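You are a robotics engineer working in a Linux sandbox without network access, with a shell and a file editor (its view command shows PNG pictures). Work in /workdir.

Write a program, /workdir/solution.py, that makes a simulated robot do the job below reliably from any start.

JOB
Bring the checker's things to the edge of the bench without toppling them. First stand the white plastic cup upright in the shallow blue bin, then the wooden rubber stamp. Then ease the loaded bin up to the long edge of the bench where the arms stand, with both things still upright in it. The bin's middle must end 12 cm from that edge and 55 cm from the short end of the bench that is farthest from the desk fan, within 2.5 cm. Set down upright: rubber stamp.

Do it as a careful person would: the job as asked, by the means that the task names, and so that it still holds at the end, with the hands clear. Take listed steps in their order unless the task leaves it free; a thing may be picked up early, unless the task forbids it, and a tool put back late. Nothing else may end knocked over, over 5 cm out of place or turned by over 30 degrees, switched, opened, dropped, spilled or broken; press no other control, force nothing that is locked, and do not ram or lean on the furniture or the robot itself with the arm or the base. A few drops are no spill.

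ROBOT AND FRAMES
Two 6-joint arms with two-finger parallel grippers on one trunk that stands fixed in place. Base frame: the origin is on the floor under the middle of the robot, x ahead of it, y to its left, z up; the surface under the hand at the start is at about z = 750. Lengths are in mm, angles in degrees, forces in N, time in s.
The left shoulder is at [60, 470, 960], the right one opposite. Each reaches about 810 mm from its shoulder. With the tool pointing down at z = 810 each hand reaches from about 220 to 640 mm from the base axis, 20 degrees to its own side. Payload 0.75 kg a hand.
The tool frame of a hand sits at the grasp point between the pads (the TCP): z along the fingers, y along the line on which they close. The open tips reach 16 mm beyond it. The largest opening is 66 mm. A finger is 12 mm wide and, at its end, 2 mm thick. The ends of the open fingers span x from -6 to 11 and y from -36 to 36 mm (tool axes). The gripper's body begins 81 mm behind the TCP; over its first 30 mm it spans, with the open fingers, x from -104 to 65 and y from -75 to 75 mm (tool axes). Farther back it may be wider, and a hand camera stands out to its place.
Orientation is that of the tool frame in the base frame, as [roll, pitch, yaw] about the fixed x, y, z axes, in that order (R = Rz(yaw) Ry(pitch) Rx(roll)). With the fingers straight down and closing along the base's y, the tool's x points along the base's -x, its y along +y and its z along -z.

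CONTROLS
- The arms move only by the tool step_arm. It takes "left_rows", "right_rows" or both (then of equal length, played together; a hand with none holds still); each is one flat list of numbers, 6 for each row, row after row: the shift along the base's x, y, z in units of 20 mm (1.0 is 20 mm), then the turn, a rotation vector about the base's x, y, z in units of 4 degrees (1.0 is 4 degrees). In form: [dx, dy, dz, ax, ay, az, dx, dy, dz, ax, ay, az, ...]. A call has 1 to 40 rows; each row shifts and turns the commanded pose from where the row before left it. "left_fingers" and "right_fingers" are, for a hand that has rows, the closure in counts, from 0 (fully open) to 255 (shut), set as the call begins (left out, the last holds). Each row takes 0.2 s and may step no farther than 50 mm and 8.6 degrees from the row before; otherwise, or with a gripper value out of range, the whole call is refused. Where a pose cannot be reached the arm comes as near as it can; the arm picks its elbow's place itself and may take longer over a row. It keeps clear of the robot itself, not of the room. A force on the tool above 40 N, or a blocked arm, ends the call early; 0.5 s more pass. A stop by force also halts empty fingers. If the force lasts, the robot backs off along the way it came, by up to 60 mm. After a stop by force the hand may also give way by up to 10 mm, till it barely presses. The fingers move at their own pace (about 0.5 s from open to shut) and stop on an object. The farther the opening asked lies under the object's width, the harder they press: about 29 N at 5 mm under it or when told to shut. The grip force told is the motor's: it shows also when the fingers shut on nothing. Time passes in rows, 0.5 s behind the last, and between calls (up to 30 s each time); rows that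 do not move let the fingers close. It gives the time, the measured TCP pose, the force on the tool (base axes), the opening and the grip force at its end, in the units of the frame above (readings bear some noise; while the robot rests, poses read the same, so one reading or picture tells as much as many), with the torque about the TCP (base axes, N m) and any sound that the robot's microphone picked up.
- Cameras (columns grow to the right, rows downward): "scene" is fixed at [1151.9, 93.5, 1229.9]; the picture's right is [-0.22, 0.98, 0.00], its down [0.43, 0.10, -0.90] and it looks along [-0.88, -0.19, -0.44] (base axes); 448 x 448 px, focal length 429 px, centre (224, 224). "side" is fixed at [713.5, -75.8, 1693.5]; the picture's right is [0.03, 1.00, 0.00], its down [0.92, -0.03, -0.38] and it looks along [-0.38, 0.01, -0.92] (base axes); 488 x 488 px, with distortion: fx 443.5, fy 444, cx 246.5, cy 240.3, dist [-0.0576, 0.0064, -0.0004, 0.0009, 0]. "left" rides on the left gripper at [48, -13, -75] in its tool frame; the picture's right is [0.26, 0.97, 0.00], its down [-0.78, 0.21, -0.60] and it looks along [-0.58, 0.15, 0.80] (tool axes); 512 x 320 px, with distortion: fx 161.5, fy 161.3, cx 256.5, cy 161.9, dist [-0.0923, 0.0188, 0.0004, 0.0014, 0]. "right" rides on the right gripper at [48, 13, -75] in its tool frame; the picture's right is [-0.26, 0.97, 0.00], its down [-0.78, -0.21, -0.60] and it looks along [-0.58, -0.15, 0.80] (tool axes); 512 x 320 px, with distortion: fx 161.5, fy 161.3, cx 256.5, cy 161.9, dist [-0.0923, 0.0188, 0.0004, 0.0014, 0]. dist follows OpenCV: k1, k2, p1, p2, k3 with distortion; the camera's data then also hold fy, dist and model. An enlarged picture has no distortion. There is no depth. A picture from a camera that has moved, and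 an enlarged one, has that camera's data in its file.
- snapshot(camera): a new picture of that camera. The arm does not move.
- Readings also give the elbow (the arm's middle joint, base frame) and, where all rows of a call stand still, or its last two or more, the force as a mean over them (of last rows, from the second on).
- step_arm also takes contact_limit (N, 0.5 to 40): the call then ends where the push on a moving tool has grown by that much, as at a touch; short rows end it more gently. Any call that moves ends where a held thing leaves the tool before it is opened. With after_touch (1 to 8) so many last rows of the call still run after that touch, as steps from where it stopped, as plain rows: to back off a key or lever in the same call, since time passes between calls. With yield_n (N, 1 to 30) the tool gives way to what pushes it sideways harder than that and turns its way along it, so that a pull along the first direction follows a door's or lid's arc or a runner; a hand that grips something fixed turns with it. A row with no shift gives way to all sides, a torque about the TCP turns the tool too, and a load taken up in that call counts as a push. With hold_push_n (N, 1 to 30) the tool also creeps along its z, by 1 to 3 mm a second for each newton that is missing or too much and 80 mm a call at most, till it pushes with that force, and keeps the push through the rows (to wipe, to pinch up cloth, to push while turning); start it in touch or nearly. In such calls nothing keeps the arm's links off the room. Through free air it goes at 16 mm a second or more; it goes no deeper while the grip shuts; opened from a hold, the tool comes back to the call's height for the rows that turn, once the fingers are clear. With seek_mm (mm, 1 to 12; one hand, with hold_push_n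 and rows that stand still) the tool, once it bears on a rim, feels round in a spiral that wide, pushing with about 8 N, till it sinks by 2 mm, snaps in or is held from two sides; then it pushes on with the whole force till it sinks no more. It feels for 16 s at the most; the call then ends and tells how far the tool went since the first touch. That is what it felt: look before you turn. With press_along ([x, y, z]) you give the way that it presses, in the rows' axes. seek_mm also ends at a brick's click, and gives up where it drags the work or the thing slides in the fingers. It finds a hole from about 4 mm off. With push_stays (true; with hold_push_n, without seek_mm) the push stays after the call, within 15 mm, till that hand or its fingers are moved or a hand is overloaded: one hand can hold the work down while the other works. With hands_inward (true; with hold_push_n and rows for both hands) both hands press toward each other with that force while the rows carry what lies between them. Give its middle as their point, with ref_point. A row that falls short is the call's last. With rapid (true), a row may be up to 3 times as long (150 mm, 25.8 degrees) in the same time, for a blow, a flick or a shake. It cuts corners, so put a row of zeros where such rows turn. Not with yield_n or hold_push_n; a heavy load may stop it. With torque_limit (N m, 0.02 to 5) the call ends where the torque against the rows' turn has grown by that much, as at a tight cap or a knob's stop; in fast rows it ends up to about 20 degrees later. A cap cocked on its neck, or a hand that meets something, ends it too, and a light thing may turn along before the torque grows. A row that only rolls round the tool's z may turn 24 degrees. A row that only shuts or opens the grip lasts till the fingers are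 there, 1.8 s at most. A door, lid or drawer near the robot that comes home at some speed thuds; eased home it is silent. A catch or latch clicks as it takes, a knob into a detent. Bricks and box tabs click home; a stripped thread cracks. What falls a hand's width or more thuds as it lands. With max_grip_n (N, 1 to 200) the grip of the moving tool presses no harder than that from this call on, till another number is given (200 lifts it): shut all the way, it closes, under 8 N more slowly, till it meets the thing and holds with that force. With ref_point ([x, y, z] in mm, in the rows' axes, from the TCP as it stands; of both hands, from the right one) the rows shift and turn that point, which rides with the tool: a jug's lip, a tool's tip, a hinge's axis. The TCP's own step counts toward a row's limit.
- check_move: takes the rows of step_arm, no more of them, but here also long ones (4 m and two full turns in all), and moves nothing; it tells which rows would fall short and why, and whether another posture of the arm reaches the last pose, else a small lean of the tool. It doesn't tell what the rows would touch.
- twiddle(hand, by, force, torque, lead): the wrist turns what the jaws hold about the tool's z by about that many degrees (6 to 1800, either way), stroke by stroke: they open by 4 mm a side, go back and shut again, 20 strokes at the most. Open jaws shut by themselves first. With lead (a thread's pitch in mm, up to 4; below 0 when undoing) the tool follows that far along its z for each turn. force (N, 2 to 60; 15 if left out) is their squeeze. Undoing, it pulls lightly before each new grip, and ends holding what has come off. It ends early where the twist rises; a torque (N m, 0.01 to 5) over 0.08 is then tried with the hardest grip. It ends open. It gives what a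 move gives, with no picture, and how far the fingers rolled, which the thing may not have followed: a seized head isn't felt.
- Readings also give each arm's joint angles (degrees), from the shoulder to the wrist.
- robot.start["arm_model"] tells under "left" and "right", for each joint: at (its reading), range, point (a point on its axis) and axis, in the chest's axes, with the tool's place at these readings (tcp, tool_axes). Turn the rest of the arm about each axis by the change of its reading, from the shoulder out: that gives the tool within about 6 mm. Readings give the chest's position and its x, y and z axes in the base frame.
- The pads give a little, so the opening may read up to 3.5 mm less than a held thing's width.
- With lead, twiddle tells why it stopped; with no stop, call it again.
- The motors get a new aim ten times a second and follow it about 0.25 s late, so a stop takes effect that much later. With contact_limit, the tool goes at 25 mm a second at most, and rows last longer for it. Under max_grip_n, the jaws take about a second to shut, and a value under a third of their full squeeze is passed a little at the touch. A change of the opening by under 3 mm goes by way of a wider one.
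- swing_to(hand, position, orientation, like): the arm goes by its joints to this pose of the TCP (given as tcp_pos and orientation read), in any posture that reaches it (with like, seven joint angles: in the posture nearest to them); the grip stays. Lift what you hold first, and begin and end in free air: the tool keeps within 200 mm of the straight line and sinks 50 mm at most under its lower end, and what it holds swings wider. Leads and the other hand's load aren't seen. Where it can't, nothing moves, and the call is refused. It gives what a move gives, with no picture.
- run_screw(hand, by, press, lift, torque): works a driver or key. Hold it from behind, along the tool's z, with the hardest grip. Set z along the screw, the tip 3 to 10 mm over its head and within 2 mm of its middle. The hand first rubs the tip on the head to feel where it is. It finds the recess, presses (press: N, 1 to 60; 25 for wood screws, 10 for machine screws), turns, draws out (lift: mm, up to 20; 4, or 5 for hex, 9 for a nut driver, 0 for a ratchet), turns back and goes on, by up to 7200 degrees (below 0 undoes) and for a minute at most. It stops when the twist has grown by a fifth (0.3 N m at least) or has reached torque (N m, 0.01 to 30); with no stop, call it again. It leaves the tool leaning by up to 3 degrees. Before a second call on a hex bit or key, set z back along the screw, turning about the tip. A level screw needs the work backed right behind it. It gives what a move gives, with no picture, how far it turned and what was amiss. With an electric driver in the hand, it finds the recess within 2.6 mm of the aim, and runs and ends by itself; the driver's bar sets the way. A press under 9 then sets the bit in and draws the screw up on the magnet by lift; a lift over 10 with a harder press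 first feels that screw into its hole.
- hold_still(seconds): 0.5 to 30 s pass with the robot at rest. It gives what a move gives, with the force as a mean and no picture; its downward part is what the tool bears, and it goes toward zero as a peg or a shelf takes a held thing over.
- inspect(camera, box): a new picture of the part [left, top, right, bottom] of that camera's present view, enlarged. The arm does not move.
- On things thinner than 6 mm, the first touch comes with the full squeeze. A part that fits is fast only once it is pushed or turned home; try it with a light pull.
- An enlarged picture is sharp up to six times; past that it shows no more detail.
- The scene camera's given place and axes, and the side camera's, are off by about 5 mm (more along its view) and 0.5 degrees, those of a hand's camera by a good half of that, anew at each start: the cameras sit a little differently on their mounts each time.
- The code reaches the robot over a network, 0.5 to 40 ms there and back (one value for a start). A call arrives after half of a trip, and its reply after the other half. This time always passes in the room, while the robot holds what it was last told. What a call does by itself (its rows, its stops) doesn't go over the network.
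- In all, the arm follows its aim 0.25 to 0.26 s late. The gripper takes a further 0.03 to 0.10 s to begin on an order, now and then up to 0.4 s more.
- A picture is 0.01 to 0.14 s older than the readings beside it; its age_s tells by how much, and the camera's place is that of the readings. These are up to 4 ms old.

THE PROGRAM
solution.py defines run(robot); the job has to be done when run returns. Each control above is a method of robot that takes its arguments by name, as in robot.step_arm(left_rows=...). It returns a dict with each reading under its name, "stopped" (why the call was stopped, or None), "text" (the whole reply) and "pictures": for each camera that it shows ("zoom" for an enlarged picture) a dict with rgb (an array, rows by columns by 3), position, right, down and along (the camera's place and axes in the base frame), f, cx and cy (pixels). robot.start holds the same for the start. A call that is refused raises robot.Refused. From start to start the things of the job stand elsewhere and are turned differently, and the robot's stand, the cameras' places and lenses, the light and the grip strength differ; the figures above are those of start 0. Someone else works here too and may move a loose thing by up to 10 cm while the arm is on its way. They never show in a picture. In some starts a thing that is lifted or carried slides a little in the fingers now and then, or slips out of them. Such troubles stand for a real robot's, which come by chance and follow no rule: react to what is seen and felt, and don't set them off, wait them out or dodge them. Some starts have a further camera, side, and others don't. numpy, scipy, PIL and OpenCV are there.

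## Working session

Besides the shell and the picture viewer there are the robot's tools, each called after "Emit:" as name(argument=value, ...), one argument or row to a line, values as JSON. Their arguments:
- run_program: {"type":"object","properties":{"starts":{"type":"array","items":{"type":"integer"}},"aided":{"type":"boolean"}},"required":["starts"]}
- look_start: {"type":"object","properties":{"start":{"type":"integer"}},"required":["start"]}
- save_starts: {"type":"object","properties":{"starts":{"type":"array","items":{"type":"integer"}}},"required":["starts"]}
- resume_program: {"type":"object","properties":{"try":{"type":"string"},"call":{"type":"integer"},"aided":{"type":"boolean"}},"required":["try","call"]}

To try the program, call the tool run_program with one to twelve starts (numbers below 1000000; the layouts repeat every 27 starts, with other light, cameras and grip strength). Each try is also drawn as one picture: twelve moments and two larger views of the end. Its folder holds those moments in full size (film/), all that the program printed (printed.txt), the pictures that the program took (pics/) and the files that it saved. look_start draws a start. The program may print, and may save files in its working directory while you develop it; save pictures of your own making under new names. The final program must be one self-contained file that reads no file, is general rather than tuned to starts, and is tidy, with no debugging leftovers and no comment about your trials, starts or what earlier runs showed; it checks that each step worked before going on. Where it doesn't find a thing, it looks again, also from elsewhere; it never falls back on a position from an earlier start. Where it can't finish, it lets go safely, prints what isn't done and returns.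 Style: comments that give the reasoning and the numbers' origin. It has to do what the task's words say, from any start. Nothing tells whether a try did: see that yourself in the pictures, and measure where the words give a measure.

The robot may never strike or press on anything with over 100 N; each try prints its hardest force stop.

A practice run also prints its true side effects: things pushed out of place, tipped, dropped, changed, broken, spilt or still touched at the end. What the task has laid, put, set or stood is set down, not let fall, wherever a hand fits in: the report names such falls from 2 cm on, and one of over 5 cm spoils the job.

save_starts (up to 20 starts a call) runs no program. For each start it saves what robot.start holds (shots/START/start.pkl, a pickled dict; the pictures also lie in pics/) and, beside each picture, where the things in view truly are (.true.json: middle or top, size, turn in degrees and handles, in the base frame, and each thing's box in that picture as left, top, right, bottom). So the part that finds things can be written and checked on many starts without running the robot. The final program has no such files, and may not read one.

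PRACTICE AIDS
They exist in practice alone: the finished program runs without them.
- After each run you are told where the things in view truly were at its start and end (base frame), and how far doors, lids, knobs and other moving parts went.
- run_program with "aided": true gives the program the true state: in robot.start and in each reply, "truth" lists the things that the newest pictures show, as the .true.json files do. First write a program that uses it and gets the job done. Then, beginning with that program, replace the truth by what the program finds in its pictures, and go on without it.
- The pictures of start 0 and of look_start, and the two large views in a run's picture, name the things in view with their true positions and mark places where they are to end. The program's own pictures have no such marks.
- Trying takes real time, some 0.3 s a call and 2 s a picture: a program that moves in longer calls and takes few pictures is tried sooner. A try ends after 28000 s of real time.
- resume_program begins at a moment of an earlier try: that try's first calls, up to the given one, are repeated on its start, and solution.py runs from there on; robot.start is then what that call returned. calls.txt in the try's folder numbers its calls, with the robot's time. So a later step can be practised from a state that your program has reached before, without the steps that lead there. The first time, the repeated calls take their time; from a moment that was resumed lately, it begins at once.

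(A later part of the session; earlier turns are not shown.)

```bash
cd /workdir && cat src/p1_views.py src/p2*.py
```

```text
"""Stands the white cup and the rubber stamp in the blue bin, then slides the bin to its place at the bench's edge.

The arms' readings are off by some degrees, which is too much for this job. So the hand cameras first map the printed
cloth on the bench; every later picture is matched to that map, which tells where its camera, and so the hand, truly
is. Cup, stamp and bin are found by fitting their outlines to the pictures. A planner picks hand, grip and spot by
reach and clearance. The main loop always does the first step that the pictures show as not yet done, so a thing that
is moved or lost on the way is found and fetched again.

Lengths are in mm and in the base frame unless said otherwise. R is a rotation matrix and p a position.
Sizes and colours of the things were measured in the cameras' pictures.
"""

import collections
import copy
import itertools

import cv2
import numpy as np
from scipy import optimize, spatial
from scipy.spatial.transform import Rotation

# The height of the bench top, from the robot's data.
BENCH_Z = 750.0
UP = np.array([0.0, 0.0, 1.0])


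def unit(v):
    return v / np.linalg.norm(v, axis=-1, keepdims=True)


def turn(rotvec):
    return Rotation.from_rotvec(rotvec).as_matrix()


def rotvec_of(matrix):
    return Rotation.from_matrix(matrix).as_rotvec()


def inverse(R, p):
    return R.T, -R.T @ p


def ramp(x, low, high):
    """0 at low, 1 at high and level beyond; low may be the greater."""
    return np.clip((x - low) / (high - low), 0, 1)


# ---------------------------------------------------------------------------------------------------------------------
# Pictures
# ---------------------------------------------------------------------------------------------------------------------

def disc(radius):
    return cv2.getStructuringElement(cv2.MORPH_ELLIPSE, (2 * radius + 1, 2 * radius + 1))


def opened(mask, radius):
    return cv2.morphologyEx(mask.astype(np.uint8), cv2.MORPH_OPEN, disc(radius)) > 0


def grown(mask, radius):
    return cv2.dilate(mask.astype(np.uint8), disc(radius)) > 0


def large(mask, pixels):
    """The mask's patches of at least that size."""
    _, labels, stats, _ = cv2.connectedComponentsWithStats(mask.astype(np.uint8))
    return mask & (stats[:, cv2.CC_STAT_AREA] >= pixels)[labels]


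def sample(image, uv):
    """Bilinear values of an image at pixel places of any array shape."""
    flat = uv.reshape(-1, 2).astype(np.float32)
    count = len(flat)
    # cv2.remap takes maps of under 32767 columns, so the list is folded.
    folded = np.pad(flat, ((0, -count % 1024), (0, 0))).reshape(-1, 1024, 2)
    out = cv2.remap(image, folded, None, cv2.INTER_LINEAR, borderMode=cv2.BORDER_REPLICATE)
    return out.reshape((-1,) + image.shape[2:])[:count].reshape(uv.shape[:-1] + image.shape[2:])


class View:
    """A picture, the pose that was read for its camera (C0, R0) and the true one (C, R)."""

    def __init__(self, picture, camera, white=(0.0, 0.0)):
        self.camera = camera
        self.rgb = np.ascontiguousarray(picture["rgb"])
        self.f = np.array([picture["f"], picture.get("fy", picture["f"])], float)
        # The given centre counts from a pixel's corner, OpenCV from its middle.
        self.centre = np.array([picture["cx"], picture["cy"]], float) - 0.5
        self.dist = np.array(picture.get("dist", np.zeros(5)), float)
        u, _, vt = np.linalg.svd(np.array([picture[k] for k in ("right", "down", "along")], float).T)
        self.C0, self.R0 = np.array(picture["position"], float), u @ vt
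        self.C, self.R = self.C0.copy(), self.R0.copy()
        # How far the read pose may be off (mm, degrees): a hand's by its joints, a fixed camera's by its mount.
        self.doubt = (6.0, 3.0 if camera in ("left", "right") else 0.5)
        self.joints = self.bin = None
        self.size = np.array(self.rgb.shape[1::-1])
        # The cloth is the brightest large thing and fills over a sixth of any picture.
        self.level = np.percentile(self.rgb.max(2), 85) + 1.0
        self.balance(white)

    def balance(self, white):
        """Takes the camera's colour cast out, and marks the black robot and the blue bin."""
        rgb = cv2.GaussianBlur(self.rgb.astype(np.float32), (0, 0), 0.6)
        log = np.log(rgb + 8)
        # Redness and yellowness are log ratios of the channels, 0 for white; light is 1 for the lit cloth.
        red, yellow = log[..., 0] - log[..., 1] - white[0], log[..., 1] - log[..., 2] - white[1]
        light = rgb.max(2) / self.level
        self.white, self.tints, self.likeness = white, (red, yellow, light), {}
        # The bin has 2.5 times as much blue as red or more (the log of that is 0.9).
        blue = opened((red + yellow < -0.9) & (light > 0.25), 2)
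        # The robot is a third as light as the cloth at most, and big; small dark patches are print or shade.
        dark = large(opened((light < 0.36) & (red + yellow < 0.28), 3) & ~blue, 900)
        self.clear = ~grown(dark, 1)
        self.cloth = ~grown(dark | opened(blue, 7), 2)
        # The bin's whole outline, closed over what stands in front of it and drawn in by 3 pixels.
        self.by_bin = np.zeros(light.shape, np.uint8)
        patches = grown(large(blue, 900), 20).astype(np.uint8)
        for patch in cv2.findContours(patches, cv2.RETR_EXTERNAL, cv2.CHAIN_APPROX_SIMPLE)[0]:
            cv2.fillConvexPoly(self.by_bin, cv2.convexHull(patch), 1)
        self.by_bin = cv2.erode(self.by_bin, disc(23))

    def hide(self, lumps):
        """Counts as unseen what lies within the outlines of these convex lumps of points."""
        mask = np.zeros(self.clear.shape, np.uint8)
        for lump in lumps:
            lump = lump[(lump - self.C) @ self.R[:, 2] > 10]
            if len(lump):
                cv2.fillConvexPoly(mask, cv2.convexHull(np.rint(self.project(lump)).astype(np.int32)), 1)
        self.clear = self.clear & ~grown(mask, 1)

    def project(self, points):
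        """Pixel places of points, with OpenCV's lens model. What is behind the camera lands far outside."""
        local = (np.asarray(points, float) - self.C) @ self.R
        xy = np.clip(local[..., :2] / np.maximum(local[..., 2:], 1e-3), -4, 4)
        x, y = xy[..., 0], xy[..., 1]
        k1, k2, p1, p2, k3 = self.dist
        r2 = x * x + y * y
        gain = 1 + r2 * (k1 + r2 * (k2 + r2 * k3))
        bent = np.stack([x * gain + 2 * p1 * x * y + p2 * (r2 + 2 * x * x),
                         y * gain + 2 * p2 * x * y + p1 * (r2 + 2 * y * y)], -1)
        return bent * self.f + self.centre

    def rays_to(self, points):
        """Unit rays toward the points, in the camera's own axes."""
        return unit(points - self.C) @ self.R

    def pixel_at(self, points):
        """How many mm a pixel covers at each point."""
        return np.linalg.norm(points - self.C, axis=-1) / self.f[0]

    def shows(self, uv, mask):
        """Whether each pixel place is in the picture and on the mask."""
        index = np.clip(np.rint(uv), 0, self.size - 1).astype(int)
        return ((uv >= 0) & (uv <= self.size - 1)).all(-1) & mask[index[..., 1], index[..., 0]]


# ---------------------------------------------------------------------------------------------------------------------
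# The map of the bench: the cloth's print tells where a camera truly is
# ---------------------------------------------------------------------------------------------------------------------

# The plan is a picture of the bench top from straight above: rows along x, columns along y.
# Its cell is about what a pixel of a hand's camera covers from 300 mm; it spans all that the arms could reach.
CELL = 2.0
PLAN_ORIGIN = np.array([100.0, -1000.0])
PLAN_SHAPE = (400, 1000)
# Half the side of a patch that is matched, in cells: enough to hold a stripe's edge and some print.
PATCH = 10


def plan_to_base(cells):
    """Points on the bench for places (column, row) on the plan."""
    cells = np.asarray(cells, float).reshape(-1, 2)
    return np.c_[PLAN_ORIGIN + CELL * cells[:, ::-1], np.full(len(cells), BENCH_Z)]


class Plan:
    """A view laid flat on the bench top."""
    POINTS = plan_to_base(np.dstack(np.indices(PLAN_SHAPE)[::-1])).reshape(*PLAN_SHAPE, 3)

    def __init__(self, view):
        uv = view.project(self.POINTS).astype(np.float32)
        steps = [np.linalg.norm(np.gradient(uv, axis=axis), axis=2) for axis in (0, 1)]
        # In pixels a mm; where a pixel covers over 7 mm, the print is lost.
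        self.sharpness = np.minimum(*steps) / CELL
        self.valid = view.shows(uv, view.cloth) & (self.sharpness > 1 / 7)
        self.rgb = cv2.remap(view.rgb, uv, None, cv2.INTER_LINEAR).astype(np.float32)
        # Detail is brightness relative to the 50 mm around, so that light, shade and colour cast drop out.
        weight = self.valid.astype(np.float32)[..., None]
        mean = cv2.blur(self.rgb * weight, (25, 25)) / (cv2.blur(weight, (25, 25))[..., None] + 1e-3)
        self.detail = cv2.GaussianBlur((self.rgb / (mean + 10) - mean / (mean + 10)) * weight, (0, 0), 0.8)


def peak_offset(three):
    """Where the parabola through three scores peaks, from the middle one."""
    bend = three[0] - 2 * three[1] + three[2]
    return 0.5 * (three[0] - three[2]) / bend if bend < 0 else 0.0


def match_plans(a, b, reach, most=150):
    """Places on plan a and the same places on plan b, sought up to `reach` mm apart."""
    span = int(reach / CELL)
    usable = cv2.blur((a.valid & b.valid).astype(np.float32), (2 * PATCH + 1,) * 2) > 0.9
    border = PATCH + span
    usable[:border] = usable[-border:] = usable[:, :border] = usable[:, -border:] = False
    corners = cv2.goodFeaturesToTrack(a.detail[..., 1], most, 0.01, 9, mask=usable.astype(np.uint8), blockSize=9)
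    here, there = [], []
    for u, v in ([] if corners is None else corners.reshape(-1, 2).astype(int)):
        patch = a.detail[v - PATCH:v + PATCH + 1, u - PATCH:u + PATCH + 1]
        window = b.detail[v - border:v + border + 1, u - border:u + border + 1]
        score = cv2.matchTemplate(window, patch, cv2.TM_CCOEFF_NORMED)
        _, best, _, (i, j) = cv2.minMaxLoc(score)
        if best > 0.6 and 0 < i < 2 * span and 0 < j < 2 * span:
            here.append((u, v))
            there.append((u - span + i + peak_offset(score[j, i - 1:i + 2]),
                          v - span + j + peak_offset(score[j - 1:j + 2, i])))
    if len(here) < 10:
        return np.zeros((0, 3)), np.zeros((0, 3))
    # Only matches on the flat cloth obey one homography; ten that do are no chance.
    here, there = np.array(here, float), np.array(there)
    _, good = cv2.findHomography(here, there, cv2.RANSAC, 1.2)
    good = np.zeros(len(here), bool) if good is None or good.sum() < 10 else good.ravel() > 0
    return plan_to_base(here[good]), plan_to_base(there[good])


def ground_and_slope(view, rays):
    """Where camera rays meet the bench, the slope of that by the camera's shift and turn, and its blur."""
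    d = rays @ view.R.T
    arm = d * ((BENCH_Z - view.C[2]) / d[:, 2:])
    by_shift = np.eye(3)[:2] - (d[:, :2] / d[:, 2:])[:, :, None] * UP
    by_turn = np.cross(arm[:, None, :], by_shift)
    blur = np.linalg.norm(arm, axis=1) / view.f[0] * rays[:, 2] / np.sqrt(np.abs(d[:, 2]))
    return (view.C + arm)[:, :2], np.concatenate([by_shift, by_turn], 2), blur


def adjust(views, ties):
    """Bundle adjustment of the views' poses on the flat bench.

    A tie is a view and its rays, then a second view and its rays to the same places, or None and those places."""
    slot = {view: slice(6 * k, 6 * k + 6) for k, view in enumerate(views)}
    for step in range(12):
        normal, pull = np.zeros((6 * len(views),) * 2), np.zeros(6 * len(views))
        for view in views:
            own = slot[view]
            trust = np.repeat([view.doubt[0], np.radians(view.doubt[1])], 3) ** -2.0
            normal[own, own] += np.diag(trust)
            pull[own] -= trust * np.r_[view.C - view.C0, rotvec_of(view.R @ view.R0.T)]
        for a, rays_a, b, rays_b in ties:
            place, slope, blur = ground_and_slope(a, rays_a)
            slopes = [(a, slope)]
            if b is None:
                other = rays_b[:, :2]
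            else:
                other, slope, blur_b = ground_and_slope(b, rays_b)
                slopes.append((b, -slope))
                blur = np.hypot(blur, blur_b)
            miss = place - other
            for view, slope in slopes:
                # A miss counts relative to the cameras' height, or shrinking the whole scene would pay.
                slope[:, :, 2] -= miss / ((view.C[2] - BENCH_Z) * len(slopes))
            # A match is good to 0.3 mm and a quarter of a pixel. Step by step, false ones are given less say.
            sigma = 0.3 + 0.25 * blur
            weight = sigma ** -2 / (1 + (miss ** 2).sum(1) / (sigma * max(1.5, 20 / 2 ** step)) ** 2)
            for view, slope in slopes:
                pull[slot[view]] -= np.einsum("n,nij,ni->j", weight, slope, miss)
                for second, second_slope in slopes:
                    normal[slot[view], slot[second]] += np.einsum("n,nij,nik->jk", weight, slope, second_slope)
        change = np.linalg.solve(normal, pull)
        for view in views:
            shift, twist = change[slot[view]].reshape(2, 3)
            view.C, view.R = view.C + shift, turn(twist) @ view.R


def tie_views(views, reach, same_camera=False):
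    """Corrects the views' poses so that all show the print at the same places."""
    plans = [Plan(view) for view in views]
    ties = []
    for (a, plan_a), (b, plan_b) in itertools.combinations(zip(views, plans), 2):
        if same_camera and a.camera != b.camera:
            continue
        here, there = match_plans(plan_a, plan_b, reach, 80)
        if len(here):
            ties.append((a, a.rays_to(here), b, b.rays_to(there)))
    adjust(views, ties)
```

```bash
cd /workdir && cat src/p3*.py
```

```text
# ---------------------------------------------------------------------------------------------------------------------
# The things: their shapes and colours, and how they are found in pictures
# ---------------------------------------------------------------------------------------------------------------------

def lathe(profile, count=32):
    """Points on the rings (radius, height) of a turned body."""
    angle = np.linspace(0, 2 * np.pi, count, endpoint=False)
    return np.concatenate([np.c_[r * np.cos(angle), r * np.sin(angle), np.full(count, z)] for r, z in profile])


def slab(levels):
    """Points on the rounded rectangles (length in x, length in y, corner radius, height) of a box."""
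    points = []
    for x, y, r, z in levels:
        for a in np.radians(np.arange(0, 360, 18) + 9):
            c, s = np.cos(a), np.sin(a)
            points.append([np.sign(c) * (x / 2 - r) + r * c, np.sign(s) * (y / 2 - r) + r * s, z])
    return np.array(points)


class Shape:
    """A thing's convex parts (origin: middle of its foot), its colour test and the ways it can rest.

    A rest is a lean (rotation vector, degrees) and the turns about the vertical at which it is sought."""

    def __init__(self, name, parts, colour, rests):
        self.name, self.parts, self.colour, self.rests = name, parts, colour, rests
        self.points = np.concatenate(parts)
        self.faces = [np.unique(spatial.ConvexHull(part).equations.round(6), axis=0) for part in parts]
        self.middle = (self.points.min(0) + self.points.max(0)) / 2
        self.length = np.ptp(self.points, axis=0).max()

    def resting(self, lean, yaw, xy, floor):
        """The thing on a floor of that height, with its middle over xy."""
        R = turn(UP * yaw) @ turn(np.radians(lean))
        p = np.r_[xy - (R @ self.middle)[:2], floor - (self.points @ R.T)[:, 2].min()]
        return Thing(self, R, p)


class Thing:
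    """A shape at a pose, with how well the pictures bore it out (0 to 1)."""

    def __init__(self, shape, R, p, quality=0.0):
        self.shape, self.R, self.p, self.quality = shape, R, p, quality

    def placed(self, points):
        """From the thing's own frame to the one that it stands in; local is the reverse."""
        return np.asarray(points, float) @ self.R.T + self.p

    def local(self, points):
        return (points - self.p) @ self.R

    def moved(self, R, shift):
        return Thing(self.shape, R @ self.R, R @ self.p + shift, self.quality)

    def outside_by(self, points):
        """Roughly how far each point is outside the thing, taken as solid; below 0 it is inside."""
        local = self.local(points)
        return np.min([(local @ faces[:, :3].T + faces[:, 3]).max(-1) for faces in self.shape.faces], 0)

    @property
    def middle(self):
        return self.placed(self.shape.middle)

    @property
    def tilt(self):
        return np.degrees(np.arccos(np.clip(self.R[2, 2], -1, 1)))

    @property
    def lying(self):
        return bool(self.tilt > 45)

    @property
    def lowest(self):
        return self.placed(self.shape.points)[:, 2].min()


# The colour tests give 0 to 1. Each ramp spans the gap between the thing's own values and those of its surroundings.

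def cup_colour(red, yellow, light, by_bin):
    """White, or tinted up to half as blue as the bin by the light that the bin throws back."""
    tint = np.clip(-red - yellow, 0, 0.75)
    return (ramp(np.abs(red + 0.35 * tint) / (1 + 2 * tint), 0.075, 0.035) * ramp(light, 0.22, 0.34)
            * ramp(np.abs(yellow + 0.65 * tint) / (1 + 2 * tint), 0.14, 0.08))


def stamp_colour(red, yellow, light, by_bin):
    """Yellower than the pink cloth. In the bin's blue light its shaded sides turn dark grey."""
    shaded = np.maximum(ramp(red + yellow, 0.0, 0.2), ramp(red + yellow, -0.9, -0.5) * ramp(light, 0.5, 0.4))
    return np.maximum(ramp(yellow, 0.09, 0.21) * ramp(red, 0.06, 0.14), by_bin * shaded)


def bin_colour(red, yellow, light, by_bin):
    """Deep blue, but only pale blue where the rim glints."""
    return (0.6 * ramp(red + yellow, -0.2, -0.5) + 0.4 * ramp(red + yellow, -0.5, -1.1)) * ramp(light, 0.05, 0.1)


def yaws(span, count):
    return np.radians(np.linspace(0, span, count, endpoint=False))


# The cup is a cone that stands, or lies on its side.
CUP_TOP, CUP_RADIUS, CUP_TAPER = 100.0, 36.3, np.radians(4.3)
CUP = Shape("cup", [lathe([(26, 0), (29, 3), (CUP_RADIUS, CUP_TOP)])], cup_colour,
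            [((0, 0, 0), yaws(360, 1)), ((85.7, 0, 0), yaws(360, 12))])
# The stamp is a block, a neck and a knob. Fallen, it lies on the knob and on a long or a short side of the block.
KNOB_HEIGHT = 62.0
STAMP = Shape("stamp", [slab([(54, 24, 2, 0), (58, 27, 2, 4), (58, 27, 2, 13.5), (55, 24, 2, 15)]),
                        lathe([(8, 15), (6.5, 32)], 16),
                        lathe([(6.5, 32), (10, 44), (13.8, 54), (15.2, KNOB_HEIGHT), (12.5, 69), (6, 75)], 24)],
              stamp_colour, [((0, 0, 0), yaws(180, 6)), ((88, 0, 0), yaws(360, 16)), ((0, 105, 0), yaws(360, 16))])
# The bin is a broad rim on a tub. BIN_LIP is from the rim's outside to the tub's inside.
BIN_SIZE, BIN_TOP, BIN_LIP, BIN_FLOOR = np.array([210.0, 303.0]), 78.0, 14.0, 4.0
BIN = Shape("bin", [slab([(*BIN_SIZE, 18, 63), (*BIN_SIZE, 18, 76), (*BIN_SIZE - 4, 16, BIN_TOP)]),
                    slab([(182, 275, 14, 0), (192, 285, 14, 63)])], bin_colour, [((0, 0, 0), yaws(180, 12))])


def likeness(view, shape):
    """How much each pixel has the shape's colour (0 to 1)."""
    if shape not in view.likeness:
        view.likeness[shape] = shape.colour(*view.tints, view.by_bin).astype(np.float32)
    return view.likeness[shape]


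def white_of(views):
    """The colour cast of a camera, from the cloth's white stripes."""
    # Only the bench's front counts, and there neither overexposed pixels nor the darkest third, which is print.
    ahead = (np.abs(Plan.POINTS[..., :2] - [470, 0]) < [170, 500]).all(-1)
    pixels = np.concatenate([plan.rgb[plan.valid & ahead] for plan in map(Plan, views)])
    pixels = pixels[(pixels.max(1) < 250) & (pixels.sum(1) > np.percentile(pixels.sum(1), 30))]
    log = np.log(pixels + 8)
    red, yellow = log[:, 0] - log[:, 1], log[:, 1] - log[:, 2]
    # The white stripes are the less red two fifths of the cloth; this is their middle.
    white = np.percentile(red, 20)
    return np.array([white, np.median(yellow[np.abs(red - white) < 0.015])])


def white_on(cup, views):
    """The colour cast of a camera, from the white cup: unlike the stripes it is seldom overexposed."""
    tints = []
    for view in views:
        mask = np.zeros(view.clear.shape, np.uint8)
        cv2.fillConvexPoly(mask, cv2.convexHull(view.project(cup.placed(CUP.points)).astype(np.int32)), 1)
        mask = (cv2.erode(mask, disc(2)) > 0) & view.clear & (view.rgb.max(2) < 250)
        tints.append(np.c_[view.tints[0][mask], view.tints[1][mask]])
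    tints = np.concatenate(tints)
    # The pink cloth shines on the cup, so the correction is taken at two thirds, and 0.05 at the most.
    return views[0].white + (2 / 3 * np.clip(np.median(tints, 0), -0.075, 0.075) if len(tints) > 500 else 0)


def over_bin(bin_, points, margin=0.0):
    return (np.abs(bin_.local(points)[..., :2]) < BIN_SIZE / 2 + margin).all(-1)


def among(others, views):
    """Copies of the views that allow for other things: blind where the cup or the stamp shows, aware of the bin."""
    views = [copy.copy(view) for view in views]
    for view, other in itertools.product(views, others):
        if other.shape is BIN:
            view.bin = other
        else:
            view.hide(other.placed(part) for part in other.shape.parts)
    return views


def behind_wall(points, view):
    """Whether a wall of the bin stands between the points and the camera."""
    bin_ = view.bin
    if bin_ is None:
        return np.zeros(points.shape[:-1], bool)
    # What counts is where the line of sight passes the rim's height.
    rise = np.clip((bin_.p[2] + BIN_TOP - points[..., 2:]) / np.maximum(view.C[2] - points[..., 2:], 1), 0, 1)
    at_rim = points + rise * (view.C - points)
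    within = over_bin(bin_, points, -BIN_LIP)
    crosses = over_bin(bin_, at_rim) | over_bin(bin_, (points + at_rim) / 2)
    return (rise[..., 0] > 0) & np.where(within, ~over_bin(bin_, at_rim, -BIN_LIP - 3), crosses)


def outline(thing, view):
    """Points of the thing that lie on its outline in this view, and the outward way from each."""
    parts = [thing.placed(part) for part in thing.shape.parts]
    ahead = unit(unit(np.concatenate(parts) - view.C).mean(0))
    across = unit(np.cross(ahead, [0.6, 0.8, 0.01]))
    axes = np.array([across, np.cross(ahead, across), ahead]).T

    def flat(points):
        local = (points - view.C) @ axes
        return local[:, :2] / np.maximum(local[:, 2:], 1e-3)

    # Each edge of a part's outline spans a wall with the camera. A point within all walls of another part is covered.
    hulls = [part[cv2.convexHull(flat(part).astype(np.float32), returnPoints=False).ravel()] for part in parts]
    walls = [unit(np.cross(np.roll(hull, -1, 0) - view.C, hull - view.C)) for hull in hulls]
    # Thirty points along the thing's length are enough, and closer than two pixels they would tell nothing new.
    spacing = max(thing.shape.length / 30, 2 * view.pixel_at(thing.middle))
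    points, outward = [], []
    for hull, wall in zip(hulls, walls):
        edge = np.roll(hull, -1, 0) - hull
        lengths = np.linalg.norm(np.cross(edge, unit(hull - view.C)), axis=1)
        ends = np.cumsum(lengths)
        along = np.arange(spacing / 2, ends[-1], spacing)
        k = np.searchsorted(ends, along)
        spots = hull[k] + edge[k] * (1 - (ends[k] - along) / lengths[k])[:, None]
        free = np.ones(len(k), bool)
        for other in walls:
            if other is not wall:
                free &= ((spots - view.C) @ other.T).max(1) > 0.5
        points.append(spots[free])
        outward.append(wall[k][free])
    return np.concatenate(points), np.concatenate(outward)


def edge_profiles(thing, view, reach):
    """Samples the picture across the outline. Gives the points, their outward ways, the offsets (mm),
    how much the thing seems to end at each offset, and whether that could be seen."""
    points, outward = outline(thing, view)
    pixel = view.pixel_at(thing.middle)
    step = max(0.4 * pixel, reach / 20)
    # An edge is the difference of two bands, each 2.5 mm or two pixels wide so as to span the camera's blur.
    width = int(max(2.5, 2 * pixel) / step) + 1
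    count = int(reach / step) + 1
    offsets = step * (np.arange(-count - width, count + width) + 0.5)
    uv = view.project(points[:, None] + offsets[:, None] * outward[:, None])

    def either_side(values):
        total = np.cumsum(np.pad(values, ((0, 0), (1, 0))), 1)
        means = (total[:, width:] - total[:, :-width]) / width
        return means[:, :-width], means[:, width:]

    seen = sum(either_side(~view.shows(uv, view.clear) | behind_wall(points, view)[:, None])) == 0
    inner, outer = either_side(sample(likeness(view, thing.shape), uv))
    contrast = inner - outer
    if thing.shape is CUP and reach <= 8:
        # Before a white stripe of the cloth the cup's edge shows in brightness alone.
        inner_light, outer_light = either_side(np.log(sample(view.rgb, uv)[..., 1] + 8.0))
        contrast += 0.8 * np.minimum(inner, outer) * ramp(np.abs(inner_light - outer_light), 0.03, 0.12)
    return points, outward, step * np.arange(-count, count + 1), contrast * seen, seen


def fit(thing, views, reaches=(12, 8, 5, 3), give=None):
    """Moves the thing until its outline lies on the pictures' edges, which are sought nearer and nearer.

    The columns of give are the motions (shift of the middle, turn) by which it may well be off;
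    by default it slides and turns on its floor."""
    first = thing
    if give is None:
        give = np.diag([20.0, 20.0, 0, 0, 0, 0.4])
    amounts = np.zeros(give.shape[1])
    for reach in reaches:
        slopes, misses, weights = [], [], []
        for view in views:
            points, outward, offsets, contrast, seen = edge_profiles(thing, view, reach)
            # Nearer edges are preferred, and one that borders on something unseen may not be the real one.
            best = (contrast * (1 - 0.4 * (offsets / reach) ** 2)).argmax(1)
            rows = np.arange(len(best))
            whole = seen[rows, np.maximum(best - 1, 0)] & seen[rows, (best + 1) % len(offsets)]
            slopes.append(np.c_[outward, np.cross(points - thing.middle, outward)] @ give)
            misses.append(offsets[best])
            # Neighbouring points err alike, so each counts as a fifth of a measurement of 1 mm and a pixel.
            weights.append(0.2 * ramp(contrast[rows, best] * whole, 0.25, 0.7) / (1 + view.pixel_at(points) ** 2))
        slopes, misses, weights = map(np.concatenate, (slopes, misses, weights))
        change = np.zeros_like(amounts)
        # Least squares, three times over, with ever less say for edges that disagree with the rest.
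        for scale in (1.0, 0.5, 0.3):
            robust = weights / (1 + ((misses - slopes @ change) / (scale * reach)) ** 2) ** 2
            normal = (slopes.T * robust) @ slopes + np.eye(len(amounts))
            change = np.linalg.solve(normal, slopes.T @ (robust * misses) - amounts)
        amounts += change
        shift, twist = (give @ amounts).reshape(2, 3)
        thing = first.moved(turn(twist), first.middle + shift - turn(twist) @ first.middle)
    thing.quality = quality(thing, views)
    return thing


def quality(thing, views):
    """The share of the outline that has the thing's colour inside it and another outside."""
    total = weight = 0.0
    for view in views:
        # The bin is allowed more play, for its ribs and since the cameras' errors grow over its length.
        _, _, _, contrast, seen = edge_profiles(thing, view, 3 if thing.shape is BIN else 1.5)
        seen = seen.all(1)
        if len(seen):
            total += contrast.max(1)[seen].sum() / len(seen)
            weight += seen.mean()
    # Less than 0.4 of one outline, over all views together, is too little to count in full.
    return total / max(weight, 0.4)


# The search's cell is a twentieth of a thing's length; this many cells hold half of the thing and four round it.
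SEARCH_PAD = 14


def floor_under(bin_, xy):
    return BENCH_Z + (BIN_FLOOR if bin_ is not None and over_bin(bin_, np.r_[xy, BENCH_Z], -BIN_LIP) else 0)


def match_volume(votes, thing, cell, heights):
    """For each place, the mean vote inside the thing less half the mean vote round it."""
    span = np.arange(-SEARCH_PAD, SEARCH_PAD + 1) * cell
    grid = np.stack(np.meshgrid(span, span, heights, indexing="ij"), -1)
    away = thing.outside_by(grid)
    inside, around = away < 0, (away > cell) & (away < 4 * cell)
    kernel = (inside / inside.sum() - 0.5 * around / around.sum()).astype(np.float32)
    return sum(cv2.filter2D(votes[..., k], -1, kernel[..., k]) for k in range(len(heights)))


def search(shape, views, low, high):
    """Fits of the shape, standing or lying, at the likeliest places between the corners low and high."""
    cell = shape.length / 20
    xs, ys = (np.arange(a - SEARCH_PAD * cell, b + SEARCH_PAD * cell, cell) for a, b in zip(low, high))
    heights = np.arange(8, CUP_TOP, 16)
    # Each view votes on whether each cell of the space over the bench has the shape's colour.
    grid = np.stack(np.meshgrid(xs, ys, BENCH_Z + heights, indexing="ij"), -1)
    votes, voters = np.zeros(grid.shape[:3], np.float32), np.zeros(grid.shape[:3], np.float32)
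    for view in views:
        uv = view.project(grid)
        seen = view.shows(uv, view.clear) & ~behind_wall(grid, view)
        votes += seen * sample(likeness(view, shape), uv)
        voters += seen
    # A cell that no view shows gets a quarter, which speaks neither for nor against it.
    votes = (votes + 0.05) / (voters + 0.2)
    found = []
    for lean, angles in shape.rests:
        scores = [match_volume(votes, shape.resting(lean, yaw, np.zeros(2), 0), cell, heights) for yaw in angles]
        scores = np.array(scores)[:, SEARCH_PAD:-SEARCH_PAD, SEARCH_PAD:-SEARCH_PAD]
        # The four best peaks are tried, as far as they score more than unseen space does.
        for _ in range(4):
            k, i, j = np.unravel_index(scores.argmax(), scores.shape)
            if scores[k, i, j] < 0.12:
                break
            xy = np.array([xs[SEARCH_PAD + i], ys[SEARCH_PAD + j]])
            guess = shape.resting(lean, angles[k], xy, floor_under(views[0].bin, xy))
            found.append(fit(guess, views, reaches=(4 * cell, 3 * cell, 2 * cell, 5, 3)))
            scores[:, max(i - 6, 0):i + 7, max(j - 6, 0):j + 7] = 0
    return found
```

```bash
cd /workdir && cat src/p4*.py src/p5*.py src/p6*.py
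```

```text
# ---------------------------------------------------------------------------------------------------------------------
# The arms
# ---------------------------------------------------------------------------------------------------------------------

# From the robot's data: the largest opening, the time of a row, and the tool's axes when it points down.
FULL_GAP, ROW_SECONDS = 66.0, 0.2
TOOL_DOWN = np.diag([-1.0, 1.0, -1.0])
# Of the seven joint readings the third has no range: the arms have six joints.
JOINTS = [0, 1, 3, 4, 5, 6]
# The sharp corner of each open fingertip in tool axes, as the hand cameras see it.
FINGERTIPS = np.array([[7.5, -33.7, 16.5], [7.5, 33.7, 16.5]])
# From the point where the wrist's three axes meet to the TCP, by the arm's model.
WRIST = 200.0


class Trouble(Exception):
    """A step did not work out."""


def wrapped(angle):
    return (angle + np.pi) % (2 * np.pi) - np.pi


def pointing(yaw, tilt=0.0):
    """The tool straight down, tilted forward about its closing line, then turned about the vertical (degrees)."""
    return turn(UP * np.radians(yaw)) @ turn([0, -np.radians(tilt), 0]) @ TOOL_DOWN


def yaw_of(R):
    """The tool's turn about the vertical, taken from its closing line."""
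    return np.arctan2(-R[..., 0, 1], R[..., 1, 1])


class Arm:
    """One arm. Its readings are off by some degrees, so its true pose comes from a model taught by its camera."""

    def __init__(self, robot, name, readings):
        self.robot, self.name, self.readings = robot, name, readings
        model, chest = robot.start["arm_model"][name], np.array(robot.start["chest position"])
        axes = np.array(robot.start["chest axes"])
        self.points = chest + np.array(model["point"])[JOINTS] @ axes
        self.axes = unit(np.array(model["axis"])[JOINTS] @ axes)
        self.zero = np.radians(model["at"])[JOINTS]
        self.limits = np.radians(model["range"])[JOINTS]
        self.tool = (np.array(model["tool_axes"]) @ axes).T, chest + np.array(model["tcp"]) @ axes
        self.shoulder = self.points[1]
        self.side = np.sign(self.shoulder[1])
        # The camera's mount in tool axes, as the robot's data give it.
        right, along = unit(np.array([0.256 * self.side, 0.967, 0])), np.array([-0.577, 0.153 * self.side, 0.803])
        along = unit(along - right * (along @ right))
        self.mount_R = np.array([right, np.cross(along, right), along]).T
        self.mount_p = np.array([48.3, -12.8 * self.side, -75.1])
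        # Six joint offsets, then a shift and a turn of the whole arm.
        self.errors = np.zeros(12)
        self.sightings = []

    @property
    def joints(self):
        return np.radians(self.readings[self.name + "_joint angles"])[JOINTS]

    @property
    def gap(self):
        return self.readings[self.name + "_finger_gap"]

    def chain(self, joints):
        """Tool axes, TCP and Jacobian for each row of joint angles."""
        joints = np.atleast_2d(joints)
        R, t = np.tile(np.eye(3), (len(joints), 1, 1)), np.zeros((len(joints), 3))
        points, axes = [], []
        for k in range(6):
            points.append(R @ self.points[k] + t)
            axes.append(R @ self.axes[k])
            R = R @ turn(np.outer(joints[:, k] - self.zero[k], self.axes[k]))
            t = points[-1] - R @ self.points[k]
        p = R @ self.tool[1] + t
        columns = [np.c_[np.cross(axis, p - point), axis] for point, axis in zip(points, axes)]
        return R @ self.tool[0], p, np.stack(columns, -1)

    def truly(self, joints):
        """The same with the errors that the camera has taught."""
        R, p, slope = self.chain(joints + self.errors[:6])
        whole = turn(self.errors[9:])
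        return whole @ R, p @ whole.T + self.errors[6:9], slope

    @property
    def pose(self):
        R, p, _ = self.truly(self.joints)
        return R[0], p[0]

    @property
    def camera_pose(self):
        R, p = self.pose
        return R @ self.mount_R, p + R @ self.mount_p

    def hide_in(self, view):
        """Masks the gripper's body and the forearm in another camera's view: lit, they are too grey to tell."""
        R, p = self.pose
        # The body's size is from the robot's data; the links are some 90 mm thick.
        ball = lathe([(25, -38), (45, 0), (25, 38)], 8)
        wrist, elbow = p - WRIST * R[:, 2], np.array(self.readings[self.name + "_elbow"])
        body = np.array(list(itertools.product((-104, 65), (-75, 75), (-81, -135)))) @ R.T + p
        view.hide([body, np.r_[ball + p - 125 * R[:, 2], ball + wrist], np.r_[ball + wrist, ball + elbow]])

    def find_mount(self, views):
        """Corrects the camera's place on the gripper by where it sees the open fingertips."""
        # Only what rides with the camera stays black, under 0.4 of the cloth's light, in all of its pictures.
        bright = np.max([view.rgb.max(2) / view.level for view in views], 0).astype(np.float32)
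        soft = cv2.GaussianBlur(ramp(bright, 0.3, 0.55), (0, 0), 0.8)
        black = np.argwhere(opened(bright < 0.42, 1))[:, ::-1]
        eye = copy.copy(views[0])
        eye.R, eye.C = self.mount_R, self.mount_p
        seen = []
        for tip in FINGERTIPS:
            expected = eye.project(tip)
            way = eye.project(tip + [2, -np.sign(tip[1]), 2]) - expected
            # The tip is the black pixel farthest that way, within the 22 pixels that the mount could be off by.
            near = black[np.linalg.norm(black - expected, axis=1) < 22]
            if not len(near):
                return
            corner = near[(near @ way).argmax()].astype(np.float32).reshape(1, 1, 2)
            seen.append(cv2.cornerSubPix(soft, corner, (4, 4), (-1, -1), (3, 30, 0.01)).ravel())

        def misses(shift):
            """Half a pixel of measuring error weighs as much as 3 mm of mounting error."""
            return np.r_[(eye.project(FINGERTIPS - shift) - seen).ravel() / 0.5, shift / 3]

        # A fit that is off by several times these errors has mistaken something else for a tip.
        best = optimize.least_squares(misses, np.zeros(3))
        if best.cost < 10:
            self.mount_p = self.mount_p + best.x

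    def learn(self, view):
        """Adds a picture whose true camera pose is known, and fits the errors to all such pictures."""
        self.sightings.append((view.joints, view.R, view.C))
        joints, camera_R, camera_p = map(np.array, zip(*self.sightings))
        seen_R = camera_R @ self.mount_R.T
        seen_p = camera_p - seen_R @ self.mount_p
        # A sighting is good to 1 mm and 0.2 degrees.
        weights = np.tile(np.repeat([1.0, np.radians(0.2)], 3) ** -2, (len(joints), 1))
        # Sag and play vary with the posture, so the newest counts most.
        weights[-1] *= 8
        # The joints are off by some 3 degrees, the map by 4 mm and half a degree.
        trust = np.repeat([np.radians(3), np.radians(3), 4.0, np.radians(0.5)], 3) ** -2
        for _ in range(4):
            R, p, slope = self.truly(joints)
            miss = np.c_[seen_p - p, rotvec_of(seen_R @ R.transpose(0, 2, 1))]
            whole = np.tile(np.eye(6), (len(joints), 1, 1))
            whole[:, :3, 3:] = np.cross(p[:, None], np.eye(3))
            slope = np.concatenate([slope, whole], 2)
            self.errors += np.linalg.solve(np.einsum("nij,ni,nik->jk", slope, weights, slope) + np.diag(trust),
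                                           np.einsum("nij,ni,ni->j", slope, weights, miss) - trust * self.errors)

    def stretch(self, R, p):
        """How far the wrist is from the shoulder with the tool at this pose."""
        return np.linalg.norm(p - WRIST * R[..., 2] - self.shoulder, axis=-1)

    def bearing(self, p):
        """The direction of a place from the shoulder, seen from above."""
        return np.arctan2(*(p - self.shoulder).T[1::-1])

    def heading(self, R, p):
        """The tool's yaw, counted so that it jumps only where the wrist's roll ends: facing its own shoulder."""
        return self.bearing(p) + wrapped(yaw_of(R) - self.bearing(p))

    def solve(self, R, p):
        """Joint readings that put the tool truly at each pose, and the degrees left to a joint's limit."""
        R, p = np.reshape(R, (-1, 3, 3)), np.reshape(p, (-1, 3))
        joints = np.tile(self.zero, (len(p), 1))
        # The search begins from the start posture, swung and rolled toward the pose.
        swing = self.bearing(p) - self.bearing(self.tool[1])
        joints[:, 0] += swing * np.sign(self.axes[0, 2])
        joints[:, 5] += (yaw_of(R) - yaw_of(self.tool[0]) - swing) * np.sign(self.axes[5, 2])
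        # A radian of turn weighs as much as the 200 mm from the wrist to the TCP.
        scale = np.repeat([1.0, 200.0], 3)
        for _ in range(25):
            now_R, now_p, slope = self.truly(joints)
            miss = np.c_[p - now_p, rotvec_of(R @ now_R.transpose(0, 2, 1))] * scale
            if np.abs(miss).max() < 0.05:
                break
            # Damped Newton steps of 0.4 radians at most stay in the same posture of the arm.
            slope = slope * scale[:, None]
            normal = slope.transpose(0, 2, 1) @ slope + 100 * np.eye(6)
            step = np.linalg.solve(normal, slope.transpose(0, 2, 1) @ miss[..., None])[..., 0]
            joints += step / np.maximum(1, np.abs(step).max(1, keepdims=True) / 0.4)
        joints = wrapped(joints)
        spare = np.degrees(np.minimum(joints - self.limits[:, 0], self.limits[:, 1] - joints).min(1))
        return joints, np.where(np.abs(miss).max(1) < 1, spare, -np.inf)

    def rows_to(self, R, p, count):
        """Rows that start and end softly and take the tool straight to a true pose."""
        (from_R, to_R), (from_p, to_p), _ = self.chain(np.r_[[self.joints], self.solve(R, p)[0]])
        # The turn is split in two, so that the spin about the vertical goes the way round that the wrist allows.
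        spin = self.heading(to_R, to_p) - self.heading(from_R, from_p)
        lean = rotvec_of(turn(-spin * UP) @ to_R @ from_R.T)
        pace = np.minimum(np.minimum(np.arange(count), np.arange(count)[::-1]) + 1, 3)
        share = np.r_[0, np.cumsum(pace) / pace.sum()]
        way = turn(np.outer(share * spin, UP)) @ turn(np.outer(share, lean))
        turns = np.degrees(rotvec_of(way[1:] @ way[:-1].transpose(0, 2, 1)))
        # Rows count in units of 20 mm and 4 degrees.
        return np.c_[np.outer(np.diff(share), to_p - from_p) / 20, turns / 4]

    def rows_needed(self, R, p, speed):
        """How many rows a move takes at this speed (mm/s); a call has room for 38 and the two still ones."""
        now_R, now_p = self.pose
        spin = self.heading(R, p) - self.heading(now_R, now_p)
        angle = np.degrees(abs(spin) + np.linalg.norm(rotvec_of(turn(-spin * UP) @ R @ now_R.T)))
        # 6.5 degrees keeps a row under its limit of 8.6; the soft start and end add two rows.
        steady = max(np.linalg.norm(p - now_p) / (speed * ROW_SECONDS), angle / 6.5)
        return 1 if steady < 0.7 else int(min(steady + 3, 38))

    def step(self, **arguments):
        """One call of step_arm. Gives why it was stopped, if it was."""
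        try:
            reply = self.robot.step_arm(**arguments)
        except self.robot.Refused as refusal:
            raise Trouble(f"a move was refused: {refusal}") from refusal
        self.readings.update(reply)
        return reply["stopped"]

    def off(self, R, p):
        """How far the tool is from a pose: mm, with a degree counted as 1.5 mm (the length of a held thing)."""
        now_R, now_p = self.pose
        return max(np.linalg.norm(p - now_p), 1.5 * np.degrees(np.linalg.norm(rotvec_of(R @ now_R.T))))

    def move(self, R, p, speed=170, within=15.0, tries=4):
        """Goes straight to a true pose. The soft joints fall short, so it adds the rest till it is within reach."""
        for _ in range(tries):
            go_together({self: (R, p)}, speed)
            if self.off(R, p) < within:
                break

    def fingers(self, gap):
        """Opens or shuts to that gap. Four still rows give the fingers their 0.5 s and the delay before it."""
        counts = int(round(255 * (1 - gap / FULL_GAP)))
        self.step(**{self.name + "_rows": [0] * 24, self.name + "_fingers": counts})


def go_together(poses, speed=170):
    """One call that moves each arm to its pose. Two still rows at the end let the lagging joints arrive."""
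    count = max(arm.rows_needed(R, p, speed) for arm, (R, p) in poses.items())
    rows = {arm.name + "_rows": arm.rows_to(R, p, count).ravel().tolist() + [0] * 12 for arm, (R, p) in poses.items()}
    stopped = next(iter(poses)).step(**rows)
    if stopped:
        raise Trouble(f"a move was stopped: {stopped}")


# ---------------------------------------------------------------------------------------------------------------------
# The cameras, tied to the map
# ---------------------------------------------------------------------------------------------------------------------

class Mosaic:
    """The plans of the survey blended into one, each cell mostly from the views that show it sharpest."""

    def __init__(self, views):
        total = self.detail = self.light = 0
        for view in views:
            plan = Plan(view)
            weight = cv2.blur((plan.valid * plan.sharpness ** 3).astype(np.float32), (5, 5)) * plan.valid
            total = total + weight
            self.detail = self.detail + plan.detail * weight[..., None]
            self.light = self.light + np.log(plan.rgb.max(2) / np.float32(view.level) + 0.05) * weight
        self.valid = total > 0
        self.detail /= total[..., None] + 1e-9
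        self.light /= total + 1e-9


class Room:
    """The robot's two arms and its cameras, all tied to one map of the bench."""

    def __init__(self, robot):
        self.robot = robot
        readings = dict(robot.start)
        self.arms = {name: Arm(robot, name, readings) for name in ("left", "right")}
        self.fixed = [name for name in robot.start["pictures"] if name not in self.arms]
        self.reference, self.mosaic = {}, None

    def snapshot(self, camera):
        """A new picture with its camera's pose as read."""
        white = self.reference[camera].white if camera in self.reference else (0.0, 0.0)
        view = View(self.robot.snapshot(camera=camera)["pictures"][camera], camera, white)
        if camera in self.arms:
            view.joints = self.arms[camera].joints
        return view

    def both_to(self, x, y, z, yaw=0, tilt=0):
        """The left hand to this pose and the right one to its mirror image."""
        go_together({arm: (pointing(arm.side * yaw, tilt), np.array([x, arm.side * y, z], float))
                     for arm in self.arms.values()})

    def survey(self, height):
        """Pictures the bench from above with both hands, and finds from the cloth's print where they truly were."""
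        views = []
        # These places span each arm's reach, so that its errors show, and their pictures overlap by over half.
        for x, y in ((340, 160), (460, 200), (480, 430), (290, 400), (310, 600)):
            self.both_to(x, y, height)
            views += [self.snapshot(name) for name in self.arms]
        views += [self.snapshot(name) for name in self.fixed]
        # 24 mm is under half the cloth's stripe period; one hand's views err alike, so they are tied first.
        tie_views(views, 24, same_camera=True)
        tie_views(views, 24)
        tie_views(views, 8)
        self.mosaic = Mosaic(views)
        self.balance(views, white_of)
        for camera, arm in self.arms.items():
            own = [view for view in views if view.camera == camera]
            arm.find_mount(own)
            arm.sightings = []
            for view in own:
                arm.learn(view)
        return views

    def balance(self, views, white_from):
        """Sets each camera's white, for these views and for all later ones."""
        for camera in list(self.arms) + self.fixed:
            own = [view for view in views if view.camera == camera]
            white = white_from(own)
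            for view in own:
                view.balance(white)
            self.reference[camera] = own[-1]

    def picture(self, camera):
        """A new picture with its camera's true pose."""
        view, known = self.snapshot(camera), self.reference[camera]
        view.R, view.C = known.R, known.C
        if camera in self.fixed:
            for arm in self.arms.values():
                arm.hide_in(view)
        else:
            arm = self.arms[camera]
            view.R, view.C = view.R0, view.C0 = arm.camera_pose
            # The taught arm is good to 3 mm and 0.6 degrees, which shifts the print by 14 mm at the very most.
            view.doubt = (3.0, 0.6)
            here, there = match_plans(Plan(view), self.mosaic, 14)
            # With little cloth in view, as down in the bin, the taught arm alone is the better guide.
            if len(here) >= 20:
                adjust([view], [(view, view.rays_to(here), None, there)])
                arm.learn(view)
        return view

    def pictures(self, *arms):
        """New pictures from these hands and from the fixed cameras."""
        return [self.picture(camera) for camera in [arm.name for arm in arms] + self.fixed]

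    def from_both_hands(self, *pose):
        self.both_to(*pose)
        return [self.picture(camera) for camera in self.arms]


# ---------------------------------------------------------------------------------------------------------------------
# The bin's goal: the fan and the bench's edges
# ---------------------------------------------------------------------------------------------------------------------

# The measures that the job gives.
GOAL_FROM_EDGE, GOAL_FROM_END = 120.0, 550.0
# The robot's own table: its front edge and its top.
TABLE_X, TABLE_Z = 165.0, 838.0


def fan_evidence(view):
    """How fan-like each place on the bench looks in this view (0 to 1).

    The fan is a white foot 170 mm across, with the pink cloth round it and blue blades 265 mm above it."""
    places = np.array(list(itertools.product(range(250, 1000, 15), range(-1300, 1300, 15), [BENCH_Z])))
    red, yellow, _ = view.tints

    def share(image, profile):
        """The image's mean on these rings (radius, height) round each place; half of them must be in view."""
        uv = view.project(places[:, None] + lathe(profile, 12))
        seen = view.shows(uv, view.clear)
        return (sample(image.astype(np.float32), uv) * seen).sum(1) / np.maximum(seen.sum(1), 6 * len(profile))

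    foot = share(likeness(view, CUP), [(40, 25), (65, 20)])
    cloth = share(ramp(red, 0.04, 0.1), [(110, 0), (135, 0)])
    blades = share(ramp(red + yellow, -0.12, -0.3), [(r, z) for r in (20, 50) for z in (205, 235, 265, 295)])
    # The cloth is half pink, and wires and gaps leave a third of the head blue.
    return np.minimum(foot, np.minimum(cloth / 0.5, blades / 0.33))


def edge_points(mosaic, starts, outward):
    """Where the cloth gives way to the floor, going outward from each of these points in a lane 60 mm wide."""
    lane = np.outer(np.arange(700), outward)[:, None] + np.outer(np.arange(-30, 31, CELL), [-outward[1], outward[0]])
    points = []
    for start in starts:
        cells = (start + lane - PLAN_ORIGIN)[..., ::-1] / CELL
        # The median across the lane ignores the print; where most of the lane is unseen, it is not a number.
        light = np.where(sample(mosaic.valid.astype(np.float32), cells) < 1, np.nan, sample(mosaic.light, cells))
        profile = np.sort(light, 1)[:, light.shape[1] // 2]
        # Pink and white are equally bright in their red. The floor is darker by 0.35 or more, 18 mm past the edge
        # at the latest, and unlike a dark thing on the bench it stays so for the next 160 mm.
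        beyond = np.fmax.reduce(np.lib.stride_tricks.sliding_window_view(profile[18:], 160), 1)
        drops = np.flatnonzero(profile[:len(beyond)] - beyond > 0.22)
        if len(drops):
            # Shade on the cloth draws the drop out inward, so the edge is taken two thirds of the way down.
            stretch = profile[drops[0]:drops[0] + 26]
            lower = stretch < (stretch[0] + 2 * np.nanmin(stretch)) / 3
            points.append(start + (drops[0] + lower.argmax() - 0.5) * outward)
    return np.reshape(points, (-1, 2))


def line_through(points, normals):
    """The line (outward normal, offset) with one of these normals that many points lie on, to within 4 mm."""
    offsets = np.array(normals) @ points.T
    agree = np.clip(1 - ((offsets[:, :, None] - offsets[:, None]) / 4) ** 2, 0, 1)
    support = agree.sum(2)
    if support.max(initial=0) < 4:
        raise Trouble("the bench's edge is not to be seen")
    k = support.max(1).argmax()
    # Tape along the edge can make a second line farther in, so of two strong lines the outer one counts.
    i = np.where(support[k] > 0.6 * support.max(), offsets[k], -np.inf).argmax()
    return normals[k], np.median(offsets[k, np.abs(offsets[k] - offsets[k, i]) < 6])


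def side_without_fan(room):
    """+1 if the fan stands at the bench's right end, -1 if at its left. Each hand looks out toward its own end."""
    evidence = []
    poses = (340, 430, 1100, 58, 55), (330, 560, 1110, 52, 52), (380, 480, 1130, 40, 55), (300, 520, 1130, 70, 50)
    for pose in poses:
        evidence.append([fan_evidence(view) for view in room.from_both_hands(*pose)])
        # Averaged place by place, since chance likenesses do not line up from two viewpoints.
        left, right = np.mean(evidence, 0).max(1)
        # It takes two viewpoints, about half of a perfect match, and a clear lead over the other end.
        if len(evidence) > 1 and max(left, right) > 0.45 and min(left, right) < 0.7 * max(left, right):
            return 1 if right > left else -1
    raise Trouble("the fan is not to be seen")


def find_goal(views, side):
    """Where the bin's middle is to end, from the bench's near edge and its end on the given side."""
    mosaic = Mosaic(views)
    # The near edge is sought from the middle of the hands' reach, the end from 400 mm out to that side.
    points = edge_points(mosaic, [(450, y) for y in range(-570, 571, 30)], np.array([-1, 0]))
    # The robot faces the bench, to within 3 degrees, and the bench is square-cornered.
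    normals = [-np.array([np.cos(a), np.sin(a)]) for a in np.radians(np.arange(-3, 3.01, 0.1))]
    near, edge = line_through(points[points[:, 0] > TABLE_X + 10], normals)
    outward = side * np.array([near[1], -near[0]])
    points = edge_points(mosaic, [(edge - depth) * near + 400 * outward for depth in range(45, 400, 30)], outward)
    _, end = line_through(points, [outward])
    return (edge - GOAL_FROM_EDGE) * near + (end - GOAL_FROM_END) * outward
```

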